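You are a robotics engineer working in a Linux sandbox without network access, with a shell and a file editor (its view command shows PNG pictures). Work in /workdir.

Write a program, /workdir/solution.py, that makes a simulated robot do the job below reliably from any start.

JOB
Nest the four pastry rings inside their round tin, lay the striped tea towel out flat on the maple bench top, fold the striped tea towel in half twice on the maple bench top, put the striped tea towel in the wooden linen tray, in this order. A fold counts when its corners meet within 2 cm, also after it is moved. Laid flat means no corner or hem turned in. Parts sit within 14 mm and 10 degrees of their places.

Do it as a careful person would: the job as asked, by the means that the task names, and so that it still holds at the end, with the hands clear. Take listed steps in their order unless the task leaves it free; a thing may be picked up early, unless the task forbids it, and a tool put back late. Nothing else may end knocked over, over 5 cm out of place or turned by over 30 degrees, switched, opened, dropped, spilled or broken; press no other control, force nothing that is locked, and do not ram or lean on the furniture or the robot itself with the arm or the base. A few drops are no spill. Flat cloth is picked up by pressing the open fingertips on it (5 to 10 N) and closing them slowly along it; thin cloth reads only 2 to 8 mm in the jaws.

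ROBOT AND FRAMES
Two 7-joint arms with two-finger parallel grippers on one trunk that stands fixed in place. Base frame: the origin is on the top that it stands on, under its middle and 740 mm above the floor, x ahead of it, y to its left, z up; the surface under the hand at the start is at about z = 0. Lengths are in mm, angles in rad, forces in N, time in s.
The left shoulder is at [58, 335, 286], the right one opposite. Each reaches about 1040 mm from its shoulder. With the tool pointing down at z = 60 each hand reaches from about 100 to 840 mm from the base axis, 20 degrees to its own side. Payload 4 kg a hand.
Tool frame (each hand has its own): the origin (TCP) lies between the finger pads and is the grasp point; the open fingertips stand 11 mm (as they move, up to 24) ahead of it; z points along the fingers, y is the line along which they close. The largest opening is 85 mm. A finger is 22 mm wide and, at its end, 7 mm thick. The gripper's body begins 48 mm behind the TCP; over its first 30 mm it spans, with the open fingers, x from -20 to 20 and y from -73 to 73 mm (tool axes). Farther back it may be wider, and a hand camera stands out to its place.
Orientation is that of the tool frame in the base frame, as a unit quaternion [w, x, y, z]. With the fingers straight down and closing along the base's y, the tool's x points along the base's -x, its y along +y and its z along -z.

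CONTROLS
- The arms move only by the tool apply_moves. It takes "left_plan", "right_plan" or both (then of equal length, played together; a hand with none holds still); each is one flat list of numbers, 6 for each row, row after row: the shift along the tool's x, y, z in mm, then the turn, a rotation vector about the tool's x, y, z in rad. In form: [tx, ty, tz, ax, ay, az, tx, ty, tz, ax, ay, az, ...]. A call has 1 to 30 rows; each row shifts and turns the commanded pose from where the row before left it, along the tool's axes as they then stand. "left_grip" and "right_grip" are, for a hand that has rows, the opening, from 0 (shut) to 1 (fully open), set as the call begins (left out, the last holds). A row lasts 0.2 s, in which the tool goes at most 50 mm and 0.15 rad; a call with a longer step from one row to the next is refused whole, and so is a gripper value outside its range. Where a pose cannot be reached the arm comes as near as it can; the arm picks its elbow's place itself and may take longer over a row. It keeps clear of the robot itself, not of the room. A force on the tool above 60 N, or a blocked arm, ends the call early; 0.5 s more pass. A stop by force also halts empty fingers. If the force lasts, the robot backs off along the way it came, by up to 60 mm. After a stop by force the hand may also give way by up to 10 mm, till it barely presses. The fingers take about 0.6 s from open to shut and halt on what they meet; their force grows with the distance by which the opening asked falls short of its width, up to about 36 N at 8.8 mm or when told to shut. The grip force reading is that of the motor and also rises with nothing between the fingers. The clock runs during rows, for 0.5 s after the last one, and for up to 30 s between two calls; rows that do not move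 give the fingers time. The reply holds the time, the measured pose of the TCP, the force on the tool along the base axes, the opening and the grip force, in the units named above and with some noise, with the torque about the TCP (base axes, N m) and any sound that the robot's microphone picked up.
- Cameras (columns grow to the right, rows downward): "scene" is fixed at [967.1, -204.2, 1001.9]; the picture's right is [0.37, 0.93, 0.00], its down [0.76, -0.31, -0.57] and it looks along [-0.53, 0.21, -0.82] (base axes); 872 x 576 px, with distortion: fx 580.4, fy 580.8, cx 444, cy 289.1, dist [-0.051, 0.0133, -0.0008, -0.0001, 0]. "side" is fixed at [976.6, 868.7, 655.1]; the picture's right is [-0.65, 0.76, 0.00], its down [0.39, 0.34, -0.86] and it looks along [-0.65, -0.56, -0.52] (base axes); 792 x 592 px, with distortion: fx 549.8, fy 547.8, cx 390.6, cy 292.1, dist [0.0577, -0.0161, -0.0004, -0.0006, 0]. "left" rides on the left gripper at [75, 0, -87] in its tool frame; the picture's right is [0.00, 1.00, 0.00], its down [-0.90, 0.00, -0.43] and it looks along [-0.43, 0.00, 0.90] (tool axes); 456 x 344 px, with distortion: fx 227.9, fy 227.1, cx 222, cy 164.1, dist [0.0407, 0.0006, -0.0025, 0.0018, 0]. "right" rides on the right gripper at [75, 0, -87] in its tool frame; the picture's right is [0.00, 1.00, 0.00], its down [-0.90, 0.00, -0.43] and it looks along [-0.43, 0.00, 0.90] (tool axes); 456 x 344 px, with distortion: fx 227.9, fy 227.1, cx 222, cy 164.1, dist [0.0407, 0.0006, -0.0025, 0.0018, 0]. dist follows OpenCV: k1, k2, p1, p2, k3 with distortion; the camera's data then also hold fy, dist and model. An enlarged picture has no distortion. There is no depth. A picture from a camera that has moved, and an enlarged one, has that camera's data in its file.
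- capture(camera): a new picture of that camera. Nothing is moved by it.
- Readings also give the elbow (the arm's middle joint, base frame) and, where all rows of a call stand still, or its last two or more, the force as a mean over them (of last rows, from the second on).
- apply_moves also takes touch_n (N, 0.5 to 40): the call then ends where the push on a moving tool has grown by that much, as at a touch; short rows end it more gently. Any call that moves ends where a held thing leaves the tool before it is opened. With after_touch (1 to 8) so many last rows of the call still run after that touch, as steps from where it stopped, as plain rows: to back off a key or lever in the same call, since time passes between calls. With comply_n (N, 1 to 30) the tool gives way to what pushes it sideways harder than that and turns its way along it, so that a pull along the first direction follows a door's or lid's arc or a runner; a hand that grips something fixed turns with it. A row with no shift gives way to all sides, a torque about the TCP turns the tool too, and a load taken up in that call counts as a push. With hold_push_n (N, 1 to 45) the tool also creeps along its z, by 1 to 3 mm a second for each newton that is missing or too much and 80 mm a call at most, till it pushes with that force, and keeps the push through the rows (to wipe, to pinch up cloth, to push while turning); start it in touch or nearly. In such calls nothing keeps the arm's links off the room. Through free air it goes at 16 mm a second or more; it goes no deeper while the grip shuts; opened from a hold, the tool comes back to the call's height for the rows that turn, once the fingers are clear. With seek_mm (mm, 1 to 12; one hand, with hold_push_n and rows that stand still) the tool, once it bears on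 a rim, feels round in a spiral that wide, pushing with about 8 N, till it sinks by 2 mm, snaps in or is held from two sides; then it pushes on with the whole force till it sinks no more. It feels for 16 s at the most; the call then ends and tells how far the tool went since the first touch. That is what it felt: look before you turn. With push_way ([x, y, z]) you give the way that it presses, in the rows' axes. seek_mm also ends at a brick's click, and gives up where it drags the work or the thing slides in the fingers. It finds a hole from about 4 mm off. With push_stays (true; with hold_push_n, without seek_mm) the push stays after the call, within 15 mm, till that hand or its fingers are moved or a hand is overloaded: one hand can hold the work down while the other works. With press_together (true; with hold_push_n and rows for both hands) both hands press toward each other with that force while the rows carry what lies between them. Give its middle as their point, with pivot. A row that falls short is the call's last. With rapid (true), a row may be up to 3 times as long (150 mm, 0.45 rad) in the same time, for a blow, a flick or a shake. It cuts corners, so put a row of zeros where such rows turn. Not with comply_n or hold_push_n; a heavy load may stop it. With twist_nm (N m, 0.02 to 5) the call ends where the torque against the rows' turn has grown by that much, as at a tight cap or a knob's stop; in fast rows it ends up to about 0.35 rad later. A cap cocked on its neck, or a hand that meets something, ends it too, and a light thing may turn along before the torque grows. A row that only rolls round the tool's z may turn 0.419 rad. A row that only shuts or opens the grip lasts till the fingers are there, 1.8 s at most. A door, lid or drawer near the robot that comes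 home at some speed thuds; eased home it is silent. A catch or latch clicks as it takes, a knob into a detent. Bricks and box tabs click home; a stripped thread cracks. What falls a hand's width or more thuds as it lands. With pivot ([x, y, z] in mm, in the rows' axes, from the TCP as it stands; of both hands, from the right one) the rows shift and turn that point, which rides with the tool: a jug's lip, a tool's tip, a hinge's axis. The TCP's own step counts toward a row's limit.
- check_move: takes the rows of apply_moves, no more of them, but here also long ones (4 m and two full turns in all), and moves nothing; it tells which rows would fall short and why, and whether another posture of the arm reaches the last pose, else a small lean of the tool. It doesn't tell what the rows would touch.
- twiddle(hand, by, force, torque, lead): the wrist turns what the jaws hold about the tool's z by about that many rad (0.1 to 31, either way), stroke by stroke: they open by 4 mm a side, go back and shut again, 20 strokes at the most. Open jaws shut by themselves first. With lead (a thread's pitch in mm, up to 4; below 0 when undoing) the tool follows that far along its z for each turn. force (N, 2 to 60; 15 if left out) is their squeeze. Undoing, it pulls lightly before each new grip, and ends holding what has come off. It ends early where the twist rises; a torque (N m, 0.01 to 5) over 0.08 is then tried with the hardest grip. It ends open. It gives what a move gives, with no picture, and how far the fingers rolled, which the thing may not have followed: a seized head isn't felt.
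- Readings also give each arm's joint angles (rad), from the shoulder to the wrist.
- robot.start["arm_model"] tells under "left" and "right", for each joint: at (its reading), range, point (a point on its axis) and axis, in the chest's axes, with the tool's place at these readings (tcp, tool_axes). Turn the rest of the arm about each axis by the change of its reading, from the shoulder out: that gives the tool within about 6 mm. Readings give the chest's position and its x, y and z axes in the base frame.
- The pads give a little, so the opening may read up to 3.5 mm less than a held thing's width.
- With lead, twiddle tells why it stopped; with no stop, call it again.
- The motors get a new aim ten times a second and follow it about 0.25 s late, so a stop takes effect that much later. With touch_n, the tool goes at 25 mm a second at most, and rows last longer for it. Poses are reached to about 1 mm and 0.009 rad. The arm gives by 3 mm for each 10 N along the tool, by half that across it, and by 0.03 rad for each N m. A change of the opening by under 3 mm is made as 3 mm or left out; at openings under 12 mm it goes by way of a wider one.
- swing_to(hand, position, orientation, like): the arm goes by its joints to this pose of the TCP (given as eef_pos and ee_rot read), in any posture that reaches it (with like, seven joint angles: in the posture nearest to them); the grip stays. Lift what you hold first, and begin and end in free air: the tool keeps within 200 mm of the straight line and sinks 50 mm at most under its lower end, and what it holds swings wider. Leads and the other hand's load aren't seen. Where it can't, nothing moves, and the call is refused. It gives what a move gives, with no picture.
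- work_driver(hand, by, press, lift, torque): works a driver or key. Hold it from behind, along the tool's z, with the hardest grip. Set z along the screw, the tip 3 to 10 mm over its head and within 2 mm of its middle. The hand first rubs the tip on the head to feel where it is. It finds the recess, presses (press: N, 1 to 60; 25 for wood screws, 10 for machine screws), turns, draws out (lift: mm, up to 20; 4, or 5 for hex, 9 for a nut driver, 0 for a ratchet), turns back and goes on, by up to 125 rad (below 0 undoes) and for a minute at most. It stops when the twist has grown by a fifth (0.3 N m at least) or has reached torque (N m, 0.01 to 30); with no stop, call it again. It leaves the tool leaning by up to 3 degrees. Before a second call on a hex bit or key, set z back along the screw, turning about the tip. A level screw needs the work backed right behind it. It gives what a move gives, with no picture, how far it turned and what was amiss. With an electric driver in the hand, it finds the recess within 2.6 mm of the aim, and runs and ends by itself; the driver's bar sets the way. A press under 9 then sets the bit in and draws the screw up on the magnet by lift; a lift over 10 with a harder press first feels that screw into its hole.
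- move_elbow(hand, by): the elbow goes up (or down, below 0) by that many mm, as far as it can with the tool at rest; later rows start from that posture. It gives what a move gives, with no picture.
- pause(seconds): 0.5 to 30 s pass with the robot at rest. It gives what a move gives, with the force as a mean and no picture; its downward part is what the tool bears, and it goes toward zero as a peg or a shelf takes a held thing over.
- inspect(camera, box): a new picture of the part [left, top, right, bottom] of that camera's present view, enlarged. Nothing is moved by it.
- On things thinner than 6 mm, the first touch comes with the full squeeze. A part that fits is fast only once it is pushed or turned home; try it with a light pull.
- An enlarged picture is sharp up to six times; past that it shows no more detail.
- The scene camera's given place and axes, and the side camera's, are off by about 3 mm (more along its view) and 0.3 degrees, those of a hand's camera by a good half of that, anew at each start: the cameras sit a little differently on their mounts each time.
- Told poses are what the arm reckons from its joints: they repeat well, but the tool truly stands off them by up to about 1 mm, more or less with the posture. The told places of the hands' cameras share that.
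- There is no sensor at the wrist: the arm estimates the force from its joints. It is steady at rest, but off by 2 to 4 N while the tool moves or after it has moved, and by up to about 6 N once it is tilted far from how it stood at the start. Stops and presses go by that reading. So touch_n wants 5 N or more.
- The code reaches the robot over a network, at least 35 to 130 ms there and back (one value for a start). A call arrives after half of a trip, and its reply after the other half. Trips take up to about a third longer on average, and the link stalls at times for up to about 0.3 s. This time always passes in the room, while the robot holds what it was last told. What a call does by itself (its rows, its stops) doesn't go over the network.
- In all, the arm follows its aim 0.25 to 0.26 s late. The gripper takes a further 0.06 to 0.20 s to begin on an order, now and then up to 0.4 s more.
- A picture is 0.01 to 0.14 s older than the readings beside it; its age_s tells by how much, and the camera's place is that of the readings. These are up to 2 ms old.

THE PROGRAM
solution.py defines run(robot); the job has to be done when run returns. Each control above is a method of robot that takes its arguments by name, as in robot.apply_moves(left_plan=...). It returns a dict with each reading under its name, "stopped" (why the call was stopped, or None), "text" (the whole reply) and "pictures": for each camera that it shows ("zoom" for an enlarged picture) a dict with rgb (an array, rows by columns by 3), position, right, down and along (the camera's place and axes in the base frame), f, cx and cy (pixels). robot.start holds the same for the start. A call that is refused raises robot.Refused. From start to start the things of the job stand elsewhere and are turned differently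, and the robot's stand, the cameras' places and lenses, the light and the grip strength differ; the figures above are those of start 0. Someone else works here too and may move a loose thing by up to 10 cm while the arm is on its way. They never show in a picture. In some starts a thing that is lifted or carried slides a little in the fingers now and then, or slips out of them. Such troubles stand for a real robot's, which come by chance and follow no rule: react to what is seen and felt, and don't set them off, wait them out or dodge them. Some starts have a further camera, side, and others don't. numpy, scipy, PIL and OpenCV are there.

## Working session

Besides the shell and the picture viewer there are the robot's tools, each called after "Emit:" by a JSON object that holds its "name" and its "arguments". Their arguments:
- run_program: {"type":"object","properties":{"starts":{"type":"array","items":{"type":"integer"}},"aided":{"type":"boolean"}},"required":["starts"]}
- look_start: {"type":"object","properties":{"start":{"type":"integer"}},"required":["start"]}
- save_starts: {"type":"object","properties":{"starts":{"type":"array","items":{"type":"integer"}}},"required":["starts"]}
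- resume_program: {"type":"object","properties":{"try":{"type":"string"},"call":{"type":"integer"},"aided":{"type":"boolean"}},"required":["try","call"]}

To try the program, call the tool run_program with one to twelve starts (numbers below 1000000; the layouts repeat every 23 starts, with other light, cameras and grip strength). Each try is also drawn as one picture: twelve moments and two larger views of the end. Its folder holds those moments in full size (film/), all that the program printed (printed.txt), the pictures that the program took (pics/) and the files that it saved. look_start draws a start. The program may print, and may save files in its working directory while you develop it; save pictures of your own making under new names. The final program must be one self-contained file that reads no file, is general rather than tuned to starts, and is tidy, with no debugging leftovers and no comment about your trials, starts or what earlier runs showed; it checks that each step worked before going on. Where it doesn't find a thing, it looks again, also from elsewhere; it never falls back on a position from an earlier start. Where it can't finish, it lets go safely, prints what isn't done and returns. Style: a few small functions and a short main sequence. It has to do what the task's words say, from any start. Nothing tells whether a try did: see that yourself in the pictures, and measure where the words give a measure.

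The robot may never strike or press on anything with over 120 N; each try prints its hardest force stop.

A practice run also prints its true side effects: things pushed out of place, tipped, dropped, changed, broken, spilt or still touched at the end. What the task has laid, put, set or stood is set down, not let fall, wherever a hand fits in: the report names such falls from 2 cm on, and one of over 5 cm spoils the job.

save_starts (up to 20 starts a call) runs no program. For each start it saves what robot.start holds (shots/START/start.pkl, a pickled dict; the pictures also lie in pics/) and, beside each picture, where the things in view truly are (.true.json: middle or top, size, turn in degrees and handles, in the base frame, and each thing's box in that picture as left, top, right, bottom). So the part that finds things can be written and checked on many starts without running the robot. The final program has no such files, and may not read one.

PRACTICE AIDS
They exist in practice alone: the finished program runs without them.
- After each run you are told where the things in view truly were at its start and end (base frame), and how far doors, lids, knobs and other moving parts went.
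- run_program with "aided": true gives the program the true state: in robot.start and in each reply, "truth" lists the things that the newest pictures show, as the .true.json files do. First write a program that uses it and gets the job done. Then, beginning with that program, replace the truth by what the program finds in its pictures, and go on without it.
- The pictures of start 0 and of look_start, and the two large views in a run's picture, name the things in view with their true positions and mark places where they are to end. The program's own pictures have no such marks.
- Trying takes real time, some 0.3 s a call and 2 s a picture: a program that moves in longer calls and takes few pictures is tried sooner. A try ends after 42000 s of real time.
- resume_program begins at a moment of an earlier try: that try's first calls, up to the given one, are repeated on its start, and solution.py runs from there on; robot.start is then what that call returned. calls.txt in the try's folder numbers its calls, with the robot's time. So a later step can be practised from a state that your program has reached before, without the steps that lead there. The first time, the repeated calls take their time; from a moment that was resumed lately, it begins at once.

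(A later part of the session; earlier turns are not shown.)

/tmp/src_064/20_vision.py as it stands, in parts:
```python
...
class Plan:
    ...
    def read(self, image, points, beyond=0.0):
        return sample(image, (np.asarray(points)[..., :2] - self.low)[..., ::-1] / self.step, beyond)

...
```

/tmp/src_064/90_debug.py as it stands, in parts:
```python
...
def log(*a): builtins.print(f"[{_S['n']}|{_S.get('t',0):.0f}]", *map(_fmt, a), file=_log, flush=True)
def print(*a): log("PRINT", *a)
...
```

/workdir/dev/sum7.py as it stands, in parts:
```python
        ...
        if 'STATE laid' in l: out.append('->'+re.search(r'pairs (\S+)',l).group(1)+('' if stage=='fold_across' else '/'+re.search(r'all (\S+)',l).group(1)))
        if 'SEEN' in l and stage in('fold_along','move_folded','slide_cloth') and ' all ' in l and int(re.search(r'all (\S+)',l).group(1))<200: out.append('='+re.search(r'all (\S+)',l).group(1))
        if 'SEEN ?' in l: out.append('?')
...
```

View /workdir/v/a.png

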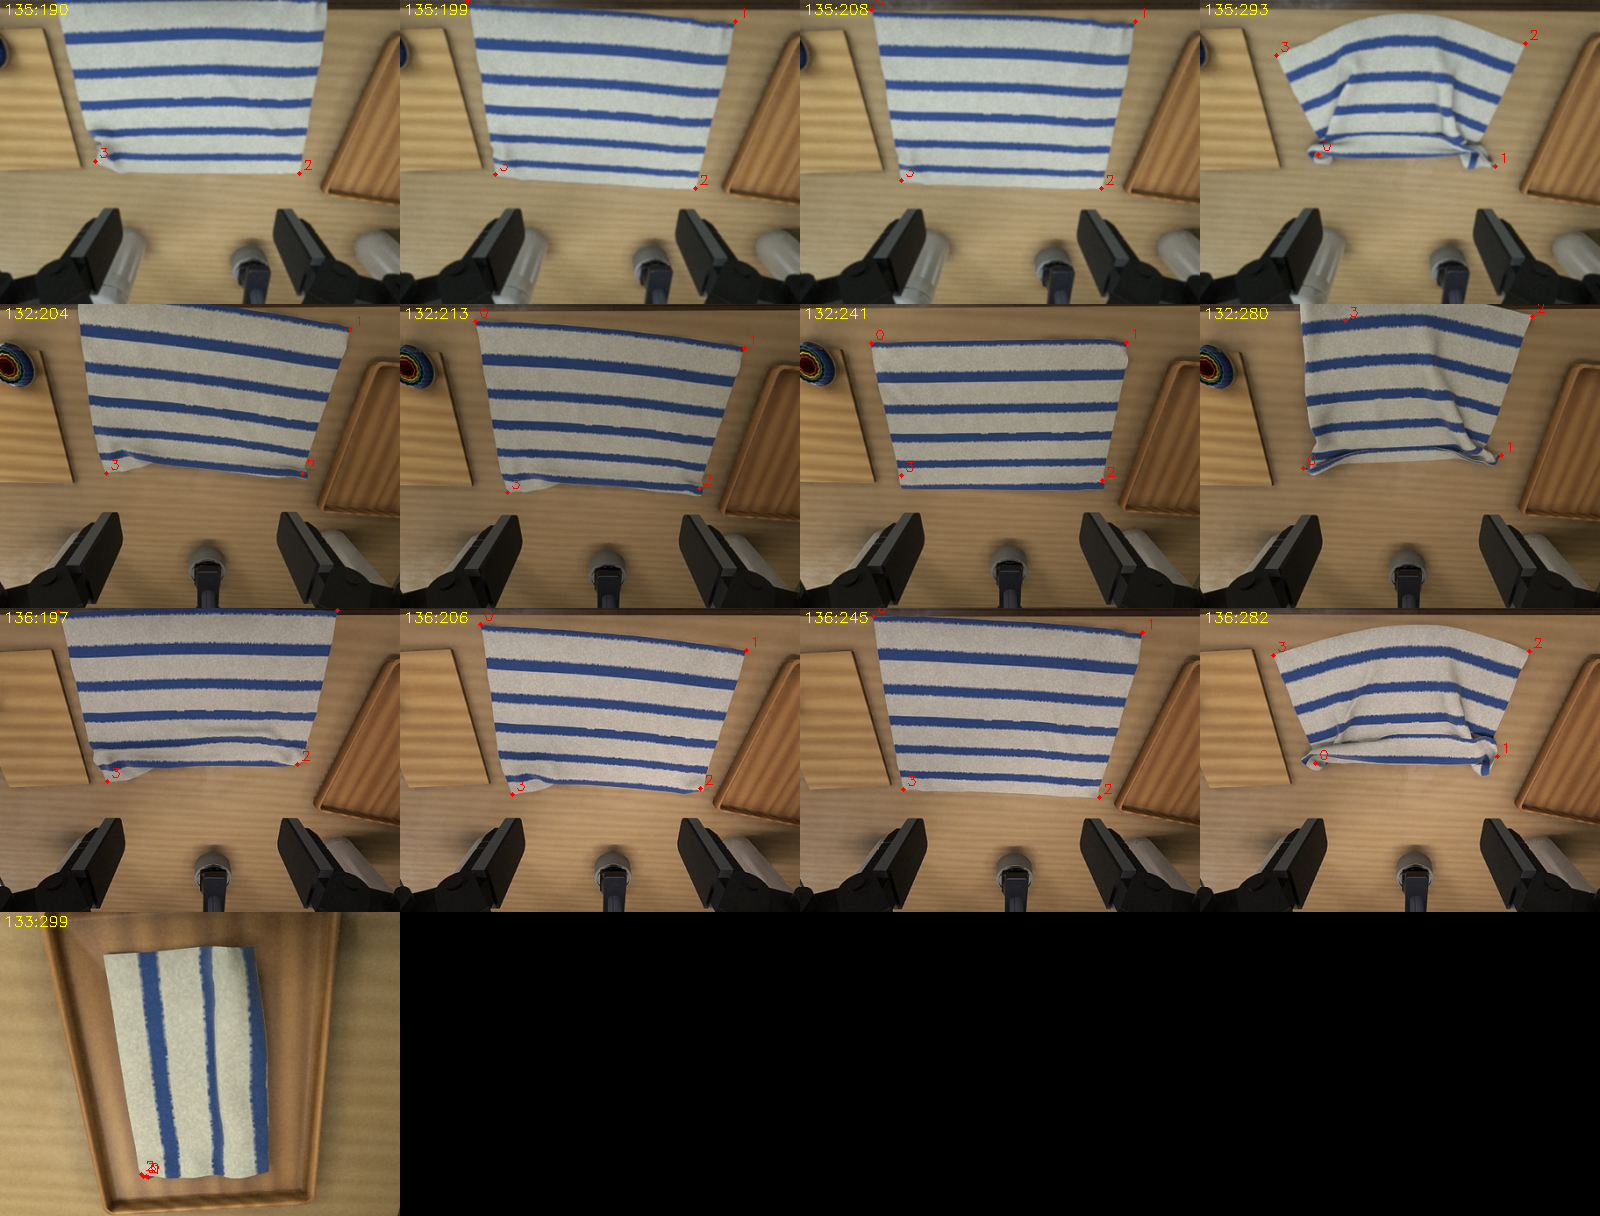

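```bash
cd /workdir; sed -i "s/stage in('fold_along','move_folded','slide_cloth')/stage in('fold_along','take_middle_line','move_folded','slide_cloth','nudge')/" dev/sum7.py dev/sum8.py; python3 dev/sum8.py 065 | sed 's/\[np.*//' | cut -c1-120; for s in 134 137 139 138; do echo == $s; grep -A17 -m1 "STEP take_middle_line" runs/065_start$s/log.txt | sed 's/ j\[[^]]*\]//g; s/    mv//' | cut -c1-110; done
```

```text
133 F1 far v,u,z 2 3 2 | near 1 5 0 
    take_m v [-12,-2,2,3] u [2,1,-1,-1] z [0,2,3,4] 3D 15 2D 15
    move_f v [-4,-2,2,4] u [3,1,-1,-4] z [0,1,2,3] 3D 10 2D 10
134 F1 far v,u,z -6 -0 8 | near 6 11 4 
    take_m v [-17,-1,1,4] u [0,7,-7,1] z [0,2,0,5] 3D 22 2D 21
    move_f v [-10,-2,2,4] u [1,5,-5,-1] z [0,4,1,8] 3D 16 2D 14
136 F1 far v,u,z 1 8 2 | near -3 4 0 
    take_m v [-11,-3,3,-7] u [7,0,0,6] z [0,0,6,6] 3D 17 2D 16
    move_f v [-3,-1,1,-4] u [4,0,0,2] z [0,2,7,8] 3D 9 2D 6
137 F1 far v,u,z 4 3 6 | near -5 4 3 
    take_m v [-17,-4,4,-12] u [4,2,-2,4] z [0,0,15,15] 3D 26 2D 21
138 F1 far v,u,z -3 -3 5 | near -6 7 7 
    take_m v [-17,-2,2,-8] u [-2,0,0,3] z [0,0,1,10] 3D 18 2D 18
    move_f v [-6,-1,1,-15] u [-1,1,-1,8] z [0,1,3,9] 3D 20 2D 19
    nudge v [-6,-1,1,-16] u [0,1,-1,8] z [0,1,3,9] 3D 20 2D 19
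139 F1 far v,u,z -3 -0 2 | near -3 1 8 
== 134
[217|294] STEP take_middle_line
[218|298] l[392,219,37] F[-1,2,1] w41.6/0.0 13
[219|300] l[392,219,26] F[-1,1,2] w41.6/0.0 7
[220|301] l[392,219,25] F[-2,1,9] w34.0/0.5 1
[221|302] l[393,219,25] F[-1,0,8] w27.6/1.5 1
[222|303] l[393,219,26] F[-1,-1,8] w21.2/1.5 1
[223|304] l[393,219,26] F[-1,0,8] w14.5/1.4 1
[224|305] l[393,218,26] F[0,1,8] w7.6/1.4 1
[225|306] l[392,219,27] F[0,0,0] w7.1/0.4 1
[226|307] l[392,219,27] F[0,0,1] w2.3/23.7 1
[227|307] l[391,219,46] F[-2,0,-2] w2.3/24.3 1
[227|307] PINCH l2.3/24 
[228|311] r[391,2,36] F[3,-1,-1] w42.3/0.1 15
[229|314] r[392,2,24] F[1,-3,10] w42.1/1.6 7
[230|315] l[393,204,97] F[-1,1,-1] w2.3/23.9 3
[231|316] r[392,4,25] F[1,-3,10] w36.1/2.5 1
[232|317] r[393,3,26] F[1,-2,11] w29.9/2.9 1
[233|318] r[392,4,26] F[1,-2,11] w24.8/2.5 1
== 137
[358|540] STEP take_middle_line
[359|544] l[396,214,37] F[0,-1,-1] w41.6/0.0 13
[360|546] l[396,214,24] F[-3,-1,9] w42.1/1.0 7
[361|547] l[396,214,25] F[-2,-1,8] w32.7/2.2 1
[362|548] l[396,214,26] F[-2,-1,9] w28.1/2.3 1
[363|550] l[396,213,26] F[-2,-1,8] w21.6/0.5 1
[364|551] l[396,214,26] F[-2,-2,8] w14.0/1.4 1
[365|552] l[396,214,26] F[-2,-2,8] w8.1/0.0 1
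[366|553] l[396,214,28] F[-2,-1,0] w8.1/0.1 1
[367|554] l[396,214,28] F[-2,-1,0] w3.5/17.3 1
[368|555] l[395,214,46] F[-1,-2,0] w3.5/17.0 1
[368|555] PINCH l3.5/17 
[369|558] r[395,-1,36] F[-1,0,-1] w42.4/0.1 15
[370|561] r[397,0,25] F[1,-1,9] w40.5/1.5 7
[371|562] l[395,201,99] F[2,0,-2] w3.5/16.8 3
[372|563] r[397,0,25] F[0,0,11] w35.6/2.5 1
[373|564] r[397,0,26] F[-1,0,9] w30.0/2.8 1
[374|565] r[397,0,26] F[-1,0,11] w24.3/2.4 1
== 139
[237|325] STEP take_middle_line
[238|328] l[395,218,37] F[0,0,0] w42.4/0.1 13
[239|330] l[396,218,24] F[-1,-1,10] w42.8/1.3 7
[240|332] l[397,218,25] F[0,0,10] w32.8/1.8 1
[241|333] l[397,218,26] F[0,0,8] w27.3/1.6 1
[242|334] l[396,218,26] F[0,0,9] w20.4/1.3 1
[243|335] l[396,218,26] F[0,-1,8] w13.7/0.8 1
[244|336] l[396,218,26] F[-1,0,8] w8.0/1.6 1
[245|337] l[395,218,29] F[-1,0,0] w7.6/0.7 1
[246|338] l[395,218,29] F[-1,0,0] w3.6/37.6 1
[247|339] l[395,218,46] F[0,-1,-1] w3.6/37.4 1
[247|339] PINCH l3.6/37 
[248|342] r[396,4,38] F[-1,-2,-1] w42.4/0.1 15
[249|344] r[396,4,24] F[-2,-1,11] w42.8/1.7 7
[250|346] l[396,204,98] F[0,0,-3] w3.6/36.9 3
[251|347] r[396,5,26] F[0,0,9] w34.4/1.6 1
[252|348] r[397,5,26] F[-2,-1,12] w30.0/2.7 1
[253|349] r[396,5,26] F[-1,-1,10] w24.4/1.5 1
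== 138
[378|553] STEP take_middle_line
[379|556] l[392,216,36] F[2,-1,-1] w42.6/0.1 13
[380|559] l[394,216,24] F[0,1,8] w41.4/0.7 7
[381|560] l[394,215,25] F[0,-1,9] w32.3/2.2 1
[382|561] l[394,215,25] F[1,-2,8] w28.1/1.8 1
[383|563] l[394,215,26] F[1,-2,9] w19.8/0.0 1
[384|564] l[394,215,26] F[1,-2,6] w13.3/1.4 1
[385|565] l[394,215,26] F[1,-2,5] w7.6/2.1 1
[386|566] l[393,216,27] F[0,-1,-1] w6.8/0.7 1
[387|567] l[393,216,27] F[0,-1,-1] w3.4/29.1 1
[388|568] l[392,216,46] F[2,-2,-2] w3.4/29.3 1
[388|568] PINCH l3.4/29 
[389|571] r[390,2,38] F[-2,1,-1] w42.6/0.1 15
[390|573] r[391,3,25] F[-2,-1,10] w42.9/1.6 7
[391|574] l[393,202,97] F[1,-1,-2] w3.4/28.5 3
[392|576] r[391,3,26] F[-3,0,10] w33.8/2.5 1
[393|577] r[392,4,26] F[-2,1,9] w29.6/2.1 1
[394|578] r[391,4,27] F[-3,1,12] w23.6/1.9 1
```

```bash
cd /workdir; cat > dev/pr.py <<'E'
"""heights and forces at the end of each first pressing call (7 rows)"""
import sys,glob,re,numpy as np
for run in sys.argv[1:]:
  for d in sorted(glob.glob(f'/workdir/runs/{run}_start*')):
    L=open(d+'/log.txt').read().split('\n'); out=[]; on=False; prev={}
    for l in L:
        if 'STAGE room' in l: on=True
        if not on or ' mv ' not in l: continue
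        hs={m[0]:(eval(m[1]),eval(m[2]),float(m[3])) for m in re.findall(r'([lr])(\[[^\]]*\]) F(\[[^\]]*\]) w([\d.]+)',l)}
        if re.search(r'\] 7$',l):
            for h,(p,F,w) in hs.items():
                if h in prev and abs(prev[h][0][0]-p[0])<9 and p[2]<42 and w>30:
                    tip=np.sqrt(57**2-(w/2-5.5)**2)-32.7; out.append(f"{h}{p[2]-tip:.0f}/{F[2]}({prev[h][1][2]})")
        prev.update(hs)
    print(d[-3:],' '.join(out[:34]))
E
python3 dev/pr.py 065; python3 dev/pr.py 049 | cut -c1-250 | head -5
```

```text
132 l2/10(0) r2/8(0) r2/8(0) l2/5(0) r2/8(-1) l2/8(0) r2/8(0) l3/1(0) r2/8(-1) r1/8(0) l2/9(1) r1/10(-1) l2/2(1) r2/9(0) r2/8(0) r1/10(-1) l5/0(1) r2/10(0) l1/4(2) r2/8(0) l3/1(1) r1/10(0) r2/4(0) l2/10(-2) r2/8(-1) l3/6(0) r1/9(1) r2/8(0) l5/3(1) r2/9(-1) l2/9(0) r2/8(0) l5/1(1) r2/9(0)
133 l2/9(-1) r4/7(0) r2/9(0) l2/10(0) r2/9(-1) l2/7(1) r2/9(-1) l2/9(0) r3/10(0) l2/7(1) r2/7(0) l10/8(-1) r4/7(-1) l4/5(0) r2/9(-1) l3/9(0) r2/8(0) l5/7(1) r3/8(-1) l2/8(1) r2/8(1) l2/10(1) r2/8(0)
134 l2/2(1) r2/8(0) r2/9(-1) l4/2(0) r2/6(0) l1/7(1) r2/8(1) l4/2(1) r2/10(-1) l4/2(1) r2/7(-2)
135 l4/2(1) r2/9(1) r0/9(0) l8/3(2) r1/4(0) l9/3(3) r1/5(2) l4/2(1) r2/1(1) l2/8(2) l7/2(2) r1/9(1) l7/2(1) r1/5(1) l3/3(3) r1/7(1) l2/6(2) l7/4(3) r2/3(1) l6/2(2) l2/2(1) l10/3(3) r3/7(2) l5/2(2) l7/4(3) r1/6(0) l7/3(2) l3/3(2) l4/3(2)
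136 l4/2(3) r2/9(0) r1/9(-1) l7/3(1) r3/8(0) l1/6(1) r2/9(0) l2/6(2) l3/2(2) r2/8(-1) l2/4(0) r2/9(-2) l2/3(2) l7/2(2) l4/4(2) r2/9(-2) l5/1(1) r2/10(-1) l2/3(1) r2/9(-1) l2/9(0) r3/11(-1) l5/2(2) r3/8(-1) l11/7(2) l10/6(2) r1/9(-2) l2/3(1) l1/10(1) l2/11(0) r2/9(-2)
137 l1/8(0) r2/7(-1) l2/10(-1) r2/8(-1) l4/6(-1) r2/7(-2) l3/8(0) r1/8(-1) r2/8(-2) l6/1(1) r1/8(-2) l9/8(-1) r2/8(-1) l2/9(0) r2/8(0) l2/8(0) r2/8(0) l2/9(-1) r3/9(-1) l4/2(1) r2/8(0) l3/7(0) r2/9(-2) l3/8(1) r1/7(-1) r2/9(-1) l3/9(0) r2/8(-2)
138 l2/1(0) r3/6(0) l2/9(0) l2/7(0) r2/8(-1) l1/9(0) l1/8(-1) r2/8(-1) r4/2(3) r2/10(0) l2/9(-1) r2/7(0) l2/8(0) r2/8(0) l2/8(-1) r3/10(-1) l2/5(2) r3/9(-1) r10/8(0)
139 l1/9(1) r1/7(1) r1/9(-2) r2/11(1) l2/6(1) r2/10(0) l2/7(-1) r2/9(-1) l2/10(0) r2/11(-1) r3/7(0) l2/9(0) r2/6(-1) l2/7(0) r1/8(-1) l2/9(0) r3/7(0) l2/7(0) l1/9(1) l2/2(1)
112 l2/8(0) r3/4(2) r2/8(0) l2/9(0) r2/9(1) l2/8(-1) r2/7(1) l2/8(0) l1/15(0) r2/12(0) l9/8(1) r11/7(0)
113 l2/8(-1) r3/9(2) r3/2(1) r2/11(1) l2/9(-1) r2/9(0) l2/8(-2) r2/11(1) l2/8(-2) l4/9(-2) r4/5(2) l3/7(0) r4/9(0) l3/8(-3) r4/7(1) l1/8(-1) r2/7(1) r2/9(1) l2/8(-2) r2/7(0)
114 l1/8(1) r2/6(0) r1/9(0) l7/2(2) r2/4(0) l2/7(0) r2/9(1) l3/2(2) l4/7(1) r3/6(1) l2/8(0) r4/7(1) l2/1(2) r3/6(1) l2/8(1) r3/7(0) l3/1(2)
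115 l2/8(0) r4/3(2) r2/2(2) l3/1(2) r4/3(2) l2/8(0) r4/2(2) l2/9(0) l2/13(0) r4/12(3) l10/8(2) r11/8(2)
116 l2/8(-1) r2/9(0) l2/7(0) l2/9(-2) r2/8(0) r2/7(0) l2/9(-1) r2/8(-2) l2/7(-2) r2/7(0) l2/9(-2) l1/12(-2) r3/11(1) l10/7(-2) r11/8(1)
```

```bash
cd /workdir; for s in 133 134 136 137 138 139; do echo == $s; sed -n '/STEP take_middle_line/,$p' runs/065_start$s/log.txt | awk '/PINCH/{n++} n==1 && /mv r/' | tail -6 | sed 's/ j\[[^]]*\]//g; s/    mv//' | cut -c1-110 | tr '\n' ';'; echo;  sed -n '/STEP take_middle_line/,$p' runs/065_start$s/log.txt | awk '/PINCH/{n++} n==2 && /mv l/' | head -3 | grep -o "w[0-9.]*" | tr '\n' ' '; grep -E "STATE T" runs/065_start$s/log.txt | cut -c1-150; done; grep -n "pinch\|press(" src/40_rings.py
```

```text
== 133
[245|338] r[397,2,26] F[0,1,9] w18.9/1.0 1;[246|339] r[397,2,26] F[-1,0,10] w12.9/2.4 1;[247|345] r[397,2,26] F[-1,-1,11] w6.7/8.7 1;[248|346] r[397,2,26] F[0,1,7] w11.5/0.0 1;[249|347] r[397,2,27] F[0,0,7] w5.5/26.0 1;[250|348] r[396,0,41] F[1,0,0] w5.5/26.1 1;
w3.7 w5.5 w3.7 w5.2 w3.7 w5.2 [284|402] STATE T0 open 0.19 top 52 pairs 10,2 all 13 [[199,7,3],[208,4,1],[197,10,5],[198,9,3]]
[286|406] STATE T2 w11.5,10.4 open 0.18 top 59 pairs 8,2 all 11 [[254,62,3],[251,55,1],[256,64,6],[256,64,4]]
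[288|410] STATE T3 w11.5,10.4 open 0.18 top 58 pairs 3,4 all 10 [[267,-145,9],[265,-146,7],[272,-140,12],[269,-142,10]]
[290|412] STATE T4 w11.5,10.4 open 0.19 top 53 pairs 3,4 all 9 [[268,-141,9],[266,-142,7],[272,-136,11],[269,-138,10]]
== 134
[232|317] r[393,3,26] F[1,-2,11] w29.9/2.9 1;[233|318] r[392,4,26] F[1,-2,11] w24.8/2.5 1;[234|319] r[393,4,27] F[1,-2,10] w18.4/1.9 1;[235|320] r[392,4,27] F[1,-2,10] w13.1/2.3 1;[236|321] r[393,4,27] F[1,-2,8] w3.2/30.6 1;[237|322] r[390,2,39] F[1,-1,-2] w3.2/31.0 1;
w2.3 w3.2 w2.3 w2.8 w2.3 w2.8 [270|378] STATE T0 open 0.19 top 60 pairs 14,9 all 21 [[198,0,5],[212,2,2],[192,7,7],[196,14,2]]
[272|383] STATE T2 w4.8,8.1 open 0.17 top 66 pairs 15,9 all 22 [[304,76,4],[306,61,2],[311,82,7],[318,79,2]]
[274|386] STATE T3 w4.8,8.1 open 0.16 top 64 pairs 9,9 all 18 [[284,-127,12],[288,-135,9],[291,-118,15],[296,-124,10]]
[276|388] STATE T4 w4.4,8.1 open 0.18 top 62 pairs 9,9 all 16 [[286,-120,12],[290,-128,9],[292,-113,15],[298,-117,10]]
== 136
[355|506] r[396,2,26] F[-1,0,12] w31.3/2.7 1;[356|507] r[397,2,26] F[0,1,10] w25.6/1.2 1;[357|508] r[397,2,27] F[-1,0,11] w19.9/1.9 1;[358|509] r[398,3,27] F[-1,0,9] w14.5/1.8 1;[359|511] r[398,2,27] F[0,0,9] w5.2/37.2 1;[360|512] r[395,1,39] F[-1,0,-2] w5.2/36.8 1;
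w3.1 w5.2 w3.1 w4.8 w3.1 w4.8 [392|562] STATE T0 open 0.19 top 51 pairs 12,11 all 17 [[190,14,3],[201,10,6],[204,4,1],[196,12,2]]
[394|567] STATE T2 w4.4,10.5 open 0.18 top 56 pairs 13,11 all 13 [[342,92,4],[337,80,6],[334,83,1],[342,90,2]]
[396|570] STATE T3 w4.4,10.1 open 0.17 top 57 pairs 5,5 all 9 [[300,-110,14],[298,-115,15],[295,-113,7],[300,-112,9]]
[398|572] STATE T4 w4.4,10.1 open 0.17 top 55 pairs 6,5 all 8 [[299,-109,12],[297,-114,14],[295,-112,7],[299,-111,9]]
== 137
[373|564] r[397,0,26] F[-1,0,9] w30.0/2.8 1;[374|565] r[397,0,26] F[-1,0,11] w24.3/2.4 1;[375|566] r[397,0,26] F[0,0,11] w19.7/2.2 1;[376|567] r[397,0,26] F[-1,0,10] w12.4/2.2 1;[377|573] r[397,0,26] F[0,0,9] w5.1/4.4 1;[378|574] r[396,-1,39] F[0,0,-2] w3.2/23.1 1;
w3.5 w3.2 w3.5 w2.7 w3.5 w2.7 == 138
[393|577] r[392,4,26] F[-2,1,9] w29.6/2.1 1;[394|578] r[391,4,27] F[-3,1,12] w23.6/1.9 1;[395|579] r[392,4,27] F[-4,1,10] w18.2/2.5 1;[396|580] r[391,4,27] F[-5,2,10] w12.5/2.6 1;[397|585] r[392,4,27] F[-2,3,9] w4.6/6.0 1;[398|586] r[390,2,40] F[-1,1,-1] w4.2/5.4 1;
w3.4 w4.2 w3.4 w4.2 w3.4 w4.2 [432|642] STATE T0 open 0.2 top 51 pairs 15,19 all 19 [[182,20,1],[197,17,1],[193,14,11],[179,23,1]]
[434|646] STATE T2 w5.7,6.5 open 0.18 top 56 pairs 12,22 all 22 [[256,78,1],[256,66,1],[252,61,12],[258,80,3]]
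[436|650] STATE T3 w5.7,6.1 open 0.17 top 55 pairs 4,19 all 19 [[281,-125,9],[283,-128,7],[275,-141,16],[282,-124,10]]
[438|652] STATE T4 w5.3,6.1 open 0.19 top 52 pairs 5,19 all 19 [[279,-124,9],[281,-128,7],[273,-138,15],[281,-121,10]]
== 139
[252|348] r[397,5,26] F[-2,-1,12] w30.0/2.7 1;[253|349] r[396,5,26] F[-1,-1,10] w24.4/1.5 1;[254|350] r[397,5,26] F[-3,-1,11] w18.9/1.9 1;[255|351] r[397,6,27] F[-1,-1,10] w12.4/1.7 1;[256|352] r[397,6,26] F[-1,-1,10] w2.3/43.3 1;[257|353] r[395,3,38] F[-2,0,-1] w2.3/43.5 1;
w3.6 w3.6 w3.6 270:        with suppress(Trouble):
```

```bash
cd /workdir && ls && wc -l src/* && cat src/10_head.py src/30_robot.py
```

```text
__pycache__
dev
mk.sh
pics
runs
shots
solution.py
src
start0
v
  113 src/10_head.py
  100 src/20_vision.py
  209 src/25_finders.py
   86 src/27_cloth.py
  294 src/30_robot.py
  288 src/40_rings.py
  114 src/45_tray.py
  461 src/50_towel.py
   20 src/80_main.py
   63 src/90_debug.py
 1748 total
"""Nest four pastry rings in their tin, then spread a tea towel, fold it twice and lay it in the tray.

Lengths are in mm and angles in rad, in the robot's base frame.
"""
from collections import namedtuple
from contextlib import suppress
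from itertools import product, repeat, takewhile

import cv2
import numpy as np
from scipy import ndimage
from scipy.optimize import least_squares, minimize
from scipy.spatial.transform import Rotation

RINGS = {"red": 30, "yellow": 40, "green": 50, "blue": 60}  # diameters, in the order of nesting
RING_HEIGHT = 28
RIM_INSET = 1.6  # from a ring's outside to the middle of its fluted edge
TIN_DIAMETER, TIN_HEIGHT, TIN_FLOOR = 72, 14, 2.5
BOARD_SIZE, BOARD_HEIGHT = (270, 190), 10
TRAY_SIZE, TRAY_HEIGHT, TRAY_FLOOR = (320, 260), 30, 6
TOWEL_LONG, TOWEL_SHORT = 470, 330
BENCH_FRONT = 577
HANDS = ("left", "right")
UP = np.array([0.0, 0.0, 1.0])

Pose = namedtuple("Pose", "at axes")
Round = namedtuple("Round", "at axis")  # a ring's middle, or the middle of the tin's rim
Rect = namedtuple("Rect", "at angle size")  # size[0] lies along the angle


class Trouble(Exception):
    """A step did not go as it should."""


# ---------------------------------------------------------------- geometry

def norm(v):
    return np.linalg.norm(v, axis=-1)


def unit(v):
    return np.asarray(v, float) / max(norm(v), 1e-9)


def heading(angle):
    return np.array([np.cos(angle), np.sin(angle)])


def bearing(v):
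    return np.arctan2(v[1], v[0])


def across(v):
    return np.array([-v[1], v[0]])


def rotated(v, angle):
    return np.cos(angle) * np.asarray(v) + np.sin(angle) * across(v)


def at_height(xy, z):
    xy = np.asarray(xy, float)[..., :2]
    return np.concatenate([xy, np.full(xy.shape[:-1] + (1,), float(z))], -1)


def turned(vector):
    return Rotation.from_rotvec(vector).as_matrix()


def turn_onto(a, b):
    """The smallest rotation that takes direction a to direction b."""
    normal = np.cross(a, b)
    return turned(unit(normal) * np.arctan2(norm(normal), a @ b))


def tilt(axis):
    return np.arccos(min(abs(axis[2]), 1.0))


def downward(yaw=0.0, pitch=0.0):
    """Tool axes with the fingers down; at yaw 0 they close along y, with the camera toward the robot."""
    return turned(UP * yaw) @ np.diag([-1.0, 1.0, -1.0]) @ turned([0, pitch, 0])


def circle(centre, axis, radius, count=60):
    angles = np.arange(count) * 2 * np.pi / count
    return centre + radius * at_height(heading(angles).T, 0) @ turn_onto(UP, axis).T


def ball(centre, radius):
    return np.concatenate([circle(centre, axis, radius, 16) for axis in np.eye(3)])


def rect_axes(rect):
    return np.array([heading(rect.angle), across(heading(rect.angle))])


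def rect_corners(rect):
    signs = np.array([[1, 1], [-1, 1], [-1, -1], [1, -1]])
    return rect.at + (signs * rect.size / 2) @ rect_axes(rect)


def rect_outline(rect, count=30):
    corners = rect_corners(rect)
    return np.linspace(corners, np.roll(corners, -1, 0), count, endpoint=False).reshape(-1, 2)


def outside_by(rect, points):
    """How far points lie outside a rectangle; below 0 inside it."""
    beyond = np.abs((np.asarray(points)[..., :2] - rect.at) @ rect_axes(rect).T) - np.array(rect.size) / 2
    return norm(np.maximum(beyond, 0)) + np.minimum(beyond.max(-1), 0)


# ---------------------------------------------------------------- the robot

SHOULDERS = {"left": np.array([60.0, 330.0, 286.0]), "right": np.array([60.0, -330.0, 286.0])}
CAMERA_IN_TOOL = np.array([75.0, 0.0, -87.0])
SIDE = {"left": 1, "right": -1}
OTHER = {"left": "right", "right": "left"}
PARKED = {"left": np.array([300.0, 640.0, 330.0]), "right": np.array([400.0, -440.0, 330.0])}
MAX_OPENING = 85
TRAVEL_HEIGHT = 120
PATIENCE = 1800  # seconds after which a step that went wrong is not begun again


def tip_length(opening):
    """How far the fingertips stand ahead of the TCP."""
    return np.sqrt(57 ** 2 - (opening / 2 - 5.5) ** 2) - 32.7


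def hand_boxes(opening):
    """The hand as boxes in the tool frame, each with its low and high corner: four of the fingers, body, camera."""
    tip, gap = tip_length(opening), opening / 2
    finger = [([-11, gap, tip - 20], [11, gap + 9, tip]), ([-19, 0.6 * gap, -50], [19, gap + 31, tip - 27])]
    mirrored = [([a[0], -b[1], a[2]], [b[0], -a[1], b[2]]) for a, b in finger]
    return np.array(finger + mirrored + [([-38, -45, -220], [38, 45, -65]), (CAMERA_IN_TOOL - 20, CAMERA_IN_TOOL + 20)])


def clearance(pose, opening, obstacles):
    """The least distance from the hand at this pose to any of these points."""
    local = ((obstacles - pose.at) @ pose.axes)[:, None]
    low, high = hand_boxes(opening).transpose(1, 0, 2)
    beyond = np.maximum(low - local, local - high)
    return (norm(np.maximum(beyond, 0)) + np.minimum(beyond.max(-1), 0)).min(initial=1e3)


def easy_yaw(hand, at, yaw=None, period=np.pi):
    """The yaw in the middle of the wrist's range at a place, or the equivalent of a yaw that is nearest to it."""
    middle = bearing(at[:2] - SHOULDERS[hand][:2]) - np.pi
    return middle if yaw is None else middle + (yaw - middle + period / 2) % period - period / 2


def leaning(lean, yaw):
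    """Tool axes at a yaw, leant over by a level rotation vector."""
    return turned(lean) @ downward(yaw)


def least_lean(radius, z):
    """How far the fingers should point away from the shoulder here, so that the elbow stays ahead of it if it can."""
    upper, fore, hand = 421, 314, 336
    costs = {}
    for lean in np.arange(-40, 60) / 50:
        wrist = np.array([radius - hand * np.sin(lean), z + hand * np.cos(lean) - SHOULDERS["left"][2]])
        span = norm(wrist)
        if 262 < span < 712:
            upper_rise = bearing(wrist) + np.arccos((span ** 2 + upper ** 2 - fore ** 2) / (2 * span * upper))
            fore_rise = bearing(wrist) - np.arccos((span ** 2 + fore ** 2 - upper ** 2) / (2 * span * fore))
            if fore_rise + np.pi / 2 - lean < 1.98:
                costs[lean] = abs(lean) + 5 * max(upper_rise - 1.48, 0)
    if not costs:
        raise Trouble("a place is out of reach")
    return min(costs, key=costs.get)


def fingertips(hand, at, z, yaw, opening=0, lean=None):
    """The pose that has the fingertips at this place; with no lean given, as upright as the arm allows."""
    out = np.asarray(at, float)[:2] - SHOULDERS[hand][:2]
    middle = easy_yaw(hand, np.asarray(at, float))
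    yaw = middle + np.clip((yaw - middle + np.pi) % (2 * np.pi) - np.pi, -2.9, 2.9)
    lean = least_lean(norm(out), z) * unit(out) if lean is None else lean
    axes = leaning(-at_height(across(lean), 0), yaw)
    return Pose(at_height(at, z) - tip_length(opening) * axes[:, 2], axes)


def parked(hand):
    return Pose(PARKED[hand], downward(easy_yaw(hand, PARKED[hand])))


def tips_of(pose, opening=0):
    return pose.at + tip_length(opening) * pose.axes[:, 2]


def lean_and_yaw(hand, pose):
    lean = turn_onto(-UP, pose.axes[:, 2])
    yaw = bearing(-(lean.T @ pose.axes)[:, 0])
    return Rotation.from_matrix(lean).as_rotvec(), easy_yaw(hand, pose.at, yaw, 2 * np.pi)


def between(hand, a, b, count):
    """Poses along the straight way from a to b, with the wrist turning the way that its range allows."""
    (lean_a, yaw_a), (lean_b, yaw_b) = lean_and_yaw(hand, a), lean_and_yaw(hand, b)
    return [Pose(a.at + (b.at - a.at) * t, leaning(lean_a + (lean_b - lean_a) * t, yaw_a + (yaw_b - yaw_a) * t))
            for t in np.arange(1, count + 1) / count]


def row_count(hand, a, b, step):
    (lean_a, yaw_a), (lean_b, yaw_b) = lean_and_yaw(hand, a), lean_and_yaw(hand, b)
    turn = norm(lean_b - lean_a) + abs(yaw_b - yaw_a)
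    return int(np.ceil(max(norm(b.at - a.at) / step, turn / 0.145, 1e-3)))


def hands_apart(a, b):
    """The least distance between the two hands' axes, from the grippers' bodies up to the wrists."""
    one, other = (pose.at - np.linspace(50, 312, 10)[:, None] * pose.axes[:, 2] for pose in (a, b))
    return norm(one[:, None] - other).min()


def as_rows(poses):
    return [float(value) for a, b in zip(poses, poses[1:])
            for value in (*a.axes.T @ (b.at - a.at), *Rotation.from_matrix(a.axes.T @ b.axes).as_rotvec())]


def shifted(pose, shift):
    return Pose(pose.at + shift, pose.axes)


def view_pose(target, distance, yaw):
    """The upright hand pose whose camera has the target in the middle of the view that the fingers leave free."""
    axes = downward(yaw)
    return Pose(target - axes @ (distance * unit([-0.19, 0, 1]) + CAMERA_IN_TOOL), axes)


def mount_error(picture, pose):
    """How far a hand camera sits from its told place, in the tool frame, by where it sees the open fingers' edges."""
    field = edge_distance(morph(tints(picture["rgb"], picture["wood"])[0] < -0.85, cv2.MORPH_OPEN, 2))
    edges = np.concatenate([np.linspace([7.5, 42.6, 11], [-4.5, 42.6, 11], 8),
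                            np.linspace([-10.5, 42.6, 5], [-10.5, 42.6, -13], 8)])
    edges, error = np.concatenate([edges, edges * [1, -1, 1]]), np.zeros(3)
    for softness in (7, 1):
        fit = least_squares(lambda e: sample(field, project(picture, pose.at + (edges - e) @ pose.axes.T), 30),
                            error, loss="cauchy", f_scale=softness)
        error = fit.x
    return error if np.mean(np.abs(fit.fun) < 1.5) > 0.8 else np.zeros(3)


class Bot:
    """The robot's controls in terms of poses in the base frame."""

    def __init__(self, robot):
        self.robot, self.readings, self.wood, self.mounts, self.asked = robot, robot.start, {}, {}, {}

    def pose(self, hand):
        w, x, y, z = self.readings[hand + "_ee_rot"]
        return Pose(np.array(self.readings[hand + "_eef_pos"], float), Rotation.from_quat([x, y, z, w]).as_matrix())

    def opening(self, hand):
        return self.readings[hand + "_grip_width"]

    def has_time(self):
        return self.readings["t"] < PATIENCE

    def holds(self, hand):
        return self.readings[hand + "_grasp_force"] > 5 and self.opening(hand) > 0.8

    def has_cloth(self, hand):
        return self.asked.get(hand) == 0 and 0.8 < self.opening(hand) < 20

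    def send(self, paths, grips=None, **options):
        """Play lists of poses, one row from each to the next; gives the reason if that was stopped."""
        self.asked.update(grips or {})
        options.update({hand + "_grip": min(opening / MAX_OPENING, 1.0) for hand, opening in (grips or {}).items()})
        for first in range(0, len(next(iter(paths.values()))) - 1, 30):
            plans = {hand + "_plan": as_rows(path[first:first + 31]) for hand, path in paths.items()}
            try:
                self.readings = self.robot.apply_moves(**plans, **options)
            except self.robot.Refused as refusal:
                raise Trouble(f"a move was refused: {refusal}") from refusal
            if self.readings["stopped"]:
                return self.readings["stopped"]
        return None

    def route(self, ways, step, rest=0):
        """Rows through lists of waypoints, which the hands pass at the same moments."""
        paths = {hand: [self.pose(hand)] for hand in ways}
        for goals in zip(*ways.values()):
            count = max(row_count(hand, paths[hand][-1], goal, step) for hand, goal in zip(ways, goals))
            for hand, goal in zip(ways, goals):
                paths[hand] += between(hand, paths[hand][-1], goal, count)
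        return {hand: path + path[-1:] * rest for hand, path in paths.items()}

    def follow(self, ways, step=48, grips=None, rest=0):
        paths = self.route(ways, step, rest)
        gaps = [hands_apart(*poses) for poses in zip(*(paths.get(hand, repeat(self.pose(hand))) for hand in HANDS))]
        if min(gaps) < min(125, gaps[0] - 5):
            raise Trouble("the hands would come too near each other")
        stopped = self.send(paths, grips)
        if stopped:
            raise Trouble(stopped)
        for hand, way in ways.items():
            if norm(self.pose(hand).at - way[-1].at) > 15:
                raise Trouble(f"the {hand} hand did not get to its goal")

    def move(self, hand, *way, step=48, grip=None, rest=0):
        self.follow({hand: way}, step, None if grip is None else {hand: grip}, rest)

    def feel(self, hand, shift, step):
        """Move slowly until the tool meets something; tells whether it did."""
        stopped = self.shift({hand: shift}, step, touch_n=6)
        if stopped and "as much as was asked" not in stopped:
            raise Trouble(stopped)
        return bool(stopped)

    def grip(self, grips, rows=1, **options):
        self.send({hand: [self.pose(hand)] * (rows + 1) for hand in grips}, grips, **options)

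    def shift(self, shifts, step=48, **options):
        return self.send(self.route({hand: [shifted(self.pose(hand), shift)] for hand, shift in shifts.items()}, step),
                         **options)

    def rise(self, hands, z):
        low = [hand for hand in hands if self.pose(hand).at[2] < z]
        if low:
            self.follow({hand: [Pose(at_height(self.pose(hand).at, z), self.pose(hand).axes)] for hand in low})

    def park(self, hands):
        """Raise the hands and take them to their own sides, out of the fixed camera's view of the work."""
        if hands:
            self.rise(hands, TRAVEL_HEIGHT)
            self.unwind(hands)
            self.follow({hand: [parked(hand)] for hand in hands}, grips=dict.fromkeys(hands, MAX_OPENING))

    def unwind(self, hands):
        """Swing arms whose upper joints have wound round against each other back into their usual posture."""
        for hand in hands:
            if abs(self.readings[hand + "_joint angles"][2]) > 1.3:
                self.rise([hand], 250)
                at, axes = parked(hand)
                x, y, z, w = Rotation.from_matrix(axes).as_quat().tolist()
                usual = [-SIDE[hand] * float(bearing(at - SHOULDERS[hand])), 0.2, 0, 1.5, 0, 1.4, 0]
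                with suppress(self.robot.Refused):
                    self.readings = self.robot.swing_to(hand=hand, position=at.tolist(), orientation=[w, x, y, z],
                                                        like=usual)

    def calibrate(self):
        """Have each hand's camera look at its own fingertips against the bare back of the bench."""
        places = {"left": np.array([280.0, 330.0, 220.0]), "right": np.array([240.0, -140.0, 200.0])}
        self.follow({hand: [Pose(at, downward(-np.pi))] for hand, at in places.items()},
                    grips={hand: MAX_OPENING for hand in HANDS}, rest=2)
        for hand in HANDS:
            pose = self.pose(hand)
            tips = pose.at + np.array(list(product((-25, 25), (-55, 55), [11]))) @ pose.axes.T
            self.mounts[hand] = mount_error(self.look(hand, tips), pose)
        self.park(HANDS)

    def look(self, camera, around=None):
        """A picture, enlarged to what holds these points, with the wood's colour and where no robot is in the way."""
        if around is None or camera not in self.wood:
            picture = self.annotate(self.robot.capture(camera=camera)["pictures"][camera], camera)
            if around is None:
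                return picture
        pixels = project(self.camera_now(camera), around)
        size = self.robot.start["pictures"][camera]["rgb"].shape[1::-1]
        low, high = np.clip(pixels.min(0), 0, np.subtract(size, 30)), np.clip(pixels.max(0), 30, size)
        box = [int(v) for v in (*low, *np.maximum(high, low + 30))]
        return self.annotate(self.robot.inspect(camera=camera, box=box)["pictures"]["zoom"], camera)

    def camera_now(self, camera):
        picture = dict(self.robot.start["pictures"][camera])
        if camera in HANDS:
            then, now = Bot(self.robot).pose(camera), self.pose(camera)
            turn = now.axes @ then.axes.T
            picture.update({axis: turn @ picture[axis] for axis in ("right", "down", "along")},
                           position=now.at + turn @ (picture["position"] - then.at))
        return picture

    def annotate(self, picture, camera):
        if camera in self.mounts:
            picture = dict(picture, position=picture["position"] + self.pose(camera).axes @ self.mounts[camera])
        picture = dict(picture, clear=(~self.own_body(picture, camera)).astype(np.float32))
        if camera not in self.wood:
            pixels = project(picture, np.array(list(product(range(120, 560, 6), range(-120, 400, 6), [0]))))
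            columns, rows = pixels[sample(picture["clear"], pixels) > 0.99].astype(int).T
            rgb = picture["rgb"][rows, columns].astype(np.float32)
            warmth = rgb[:, 0] / (rgb[:, 2] + 1)
            self.wood[camera] = np.median(rgb[warmth > 0.85 * np.percentile(warmth, 70)], 0)
        return dict(picture, wood=self.wood[camera])

    def own_body(self, picture, camera):
        """The pixels that the robot's hands and arms cover."""
        parts = []
        for hand in HANDS:
            pose, shoulder = self.pose(hand), SHOULDERS[hand]
            boxes = hand_boxes(self.opening(hand)) + np.array([[-1.5], [1.5]])
            parts += [pose.at + np.array(list(product(*box.T))) @ pose.axes.T
                      for box in (boxes[:4] if hand == camera else boxes)]
            joints = [at_height(shoulder, 0), shoulder, np.array(self.readings[hand + "_elbow"], float),
                      pose.at - 310 * pose.axes[:, 2], pose.at - 190 * pose.axes[:, 2]]
            for a, b in list(zip(joints, joints[1:]))[:1 if hand == camera else None]:
                parts.append(np.concatenate([circle(end, unit(b - a), 58, 12) for end in np.linspace(a, b, 8)]))
        parts.append(np.concatenate([circle(z * UP, UP, 60, 12) for z in (0, 120)]))
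        covered = np.zeros(picture["rgb"].shape[:2], bool)
        for points in parts:
            ahead = (points - picture["position"]) @ picture["along"] > 0.55 * norm(points - picture["position"])
            covered |= hull_mask(covered.shape, project(picture, points[ahead]))
        return covered
```

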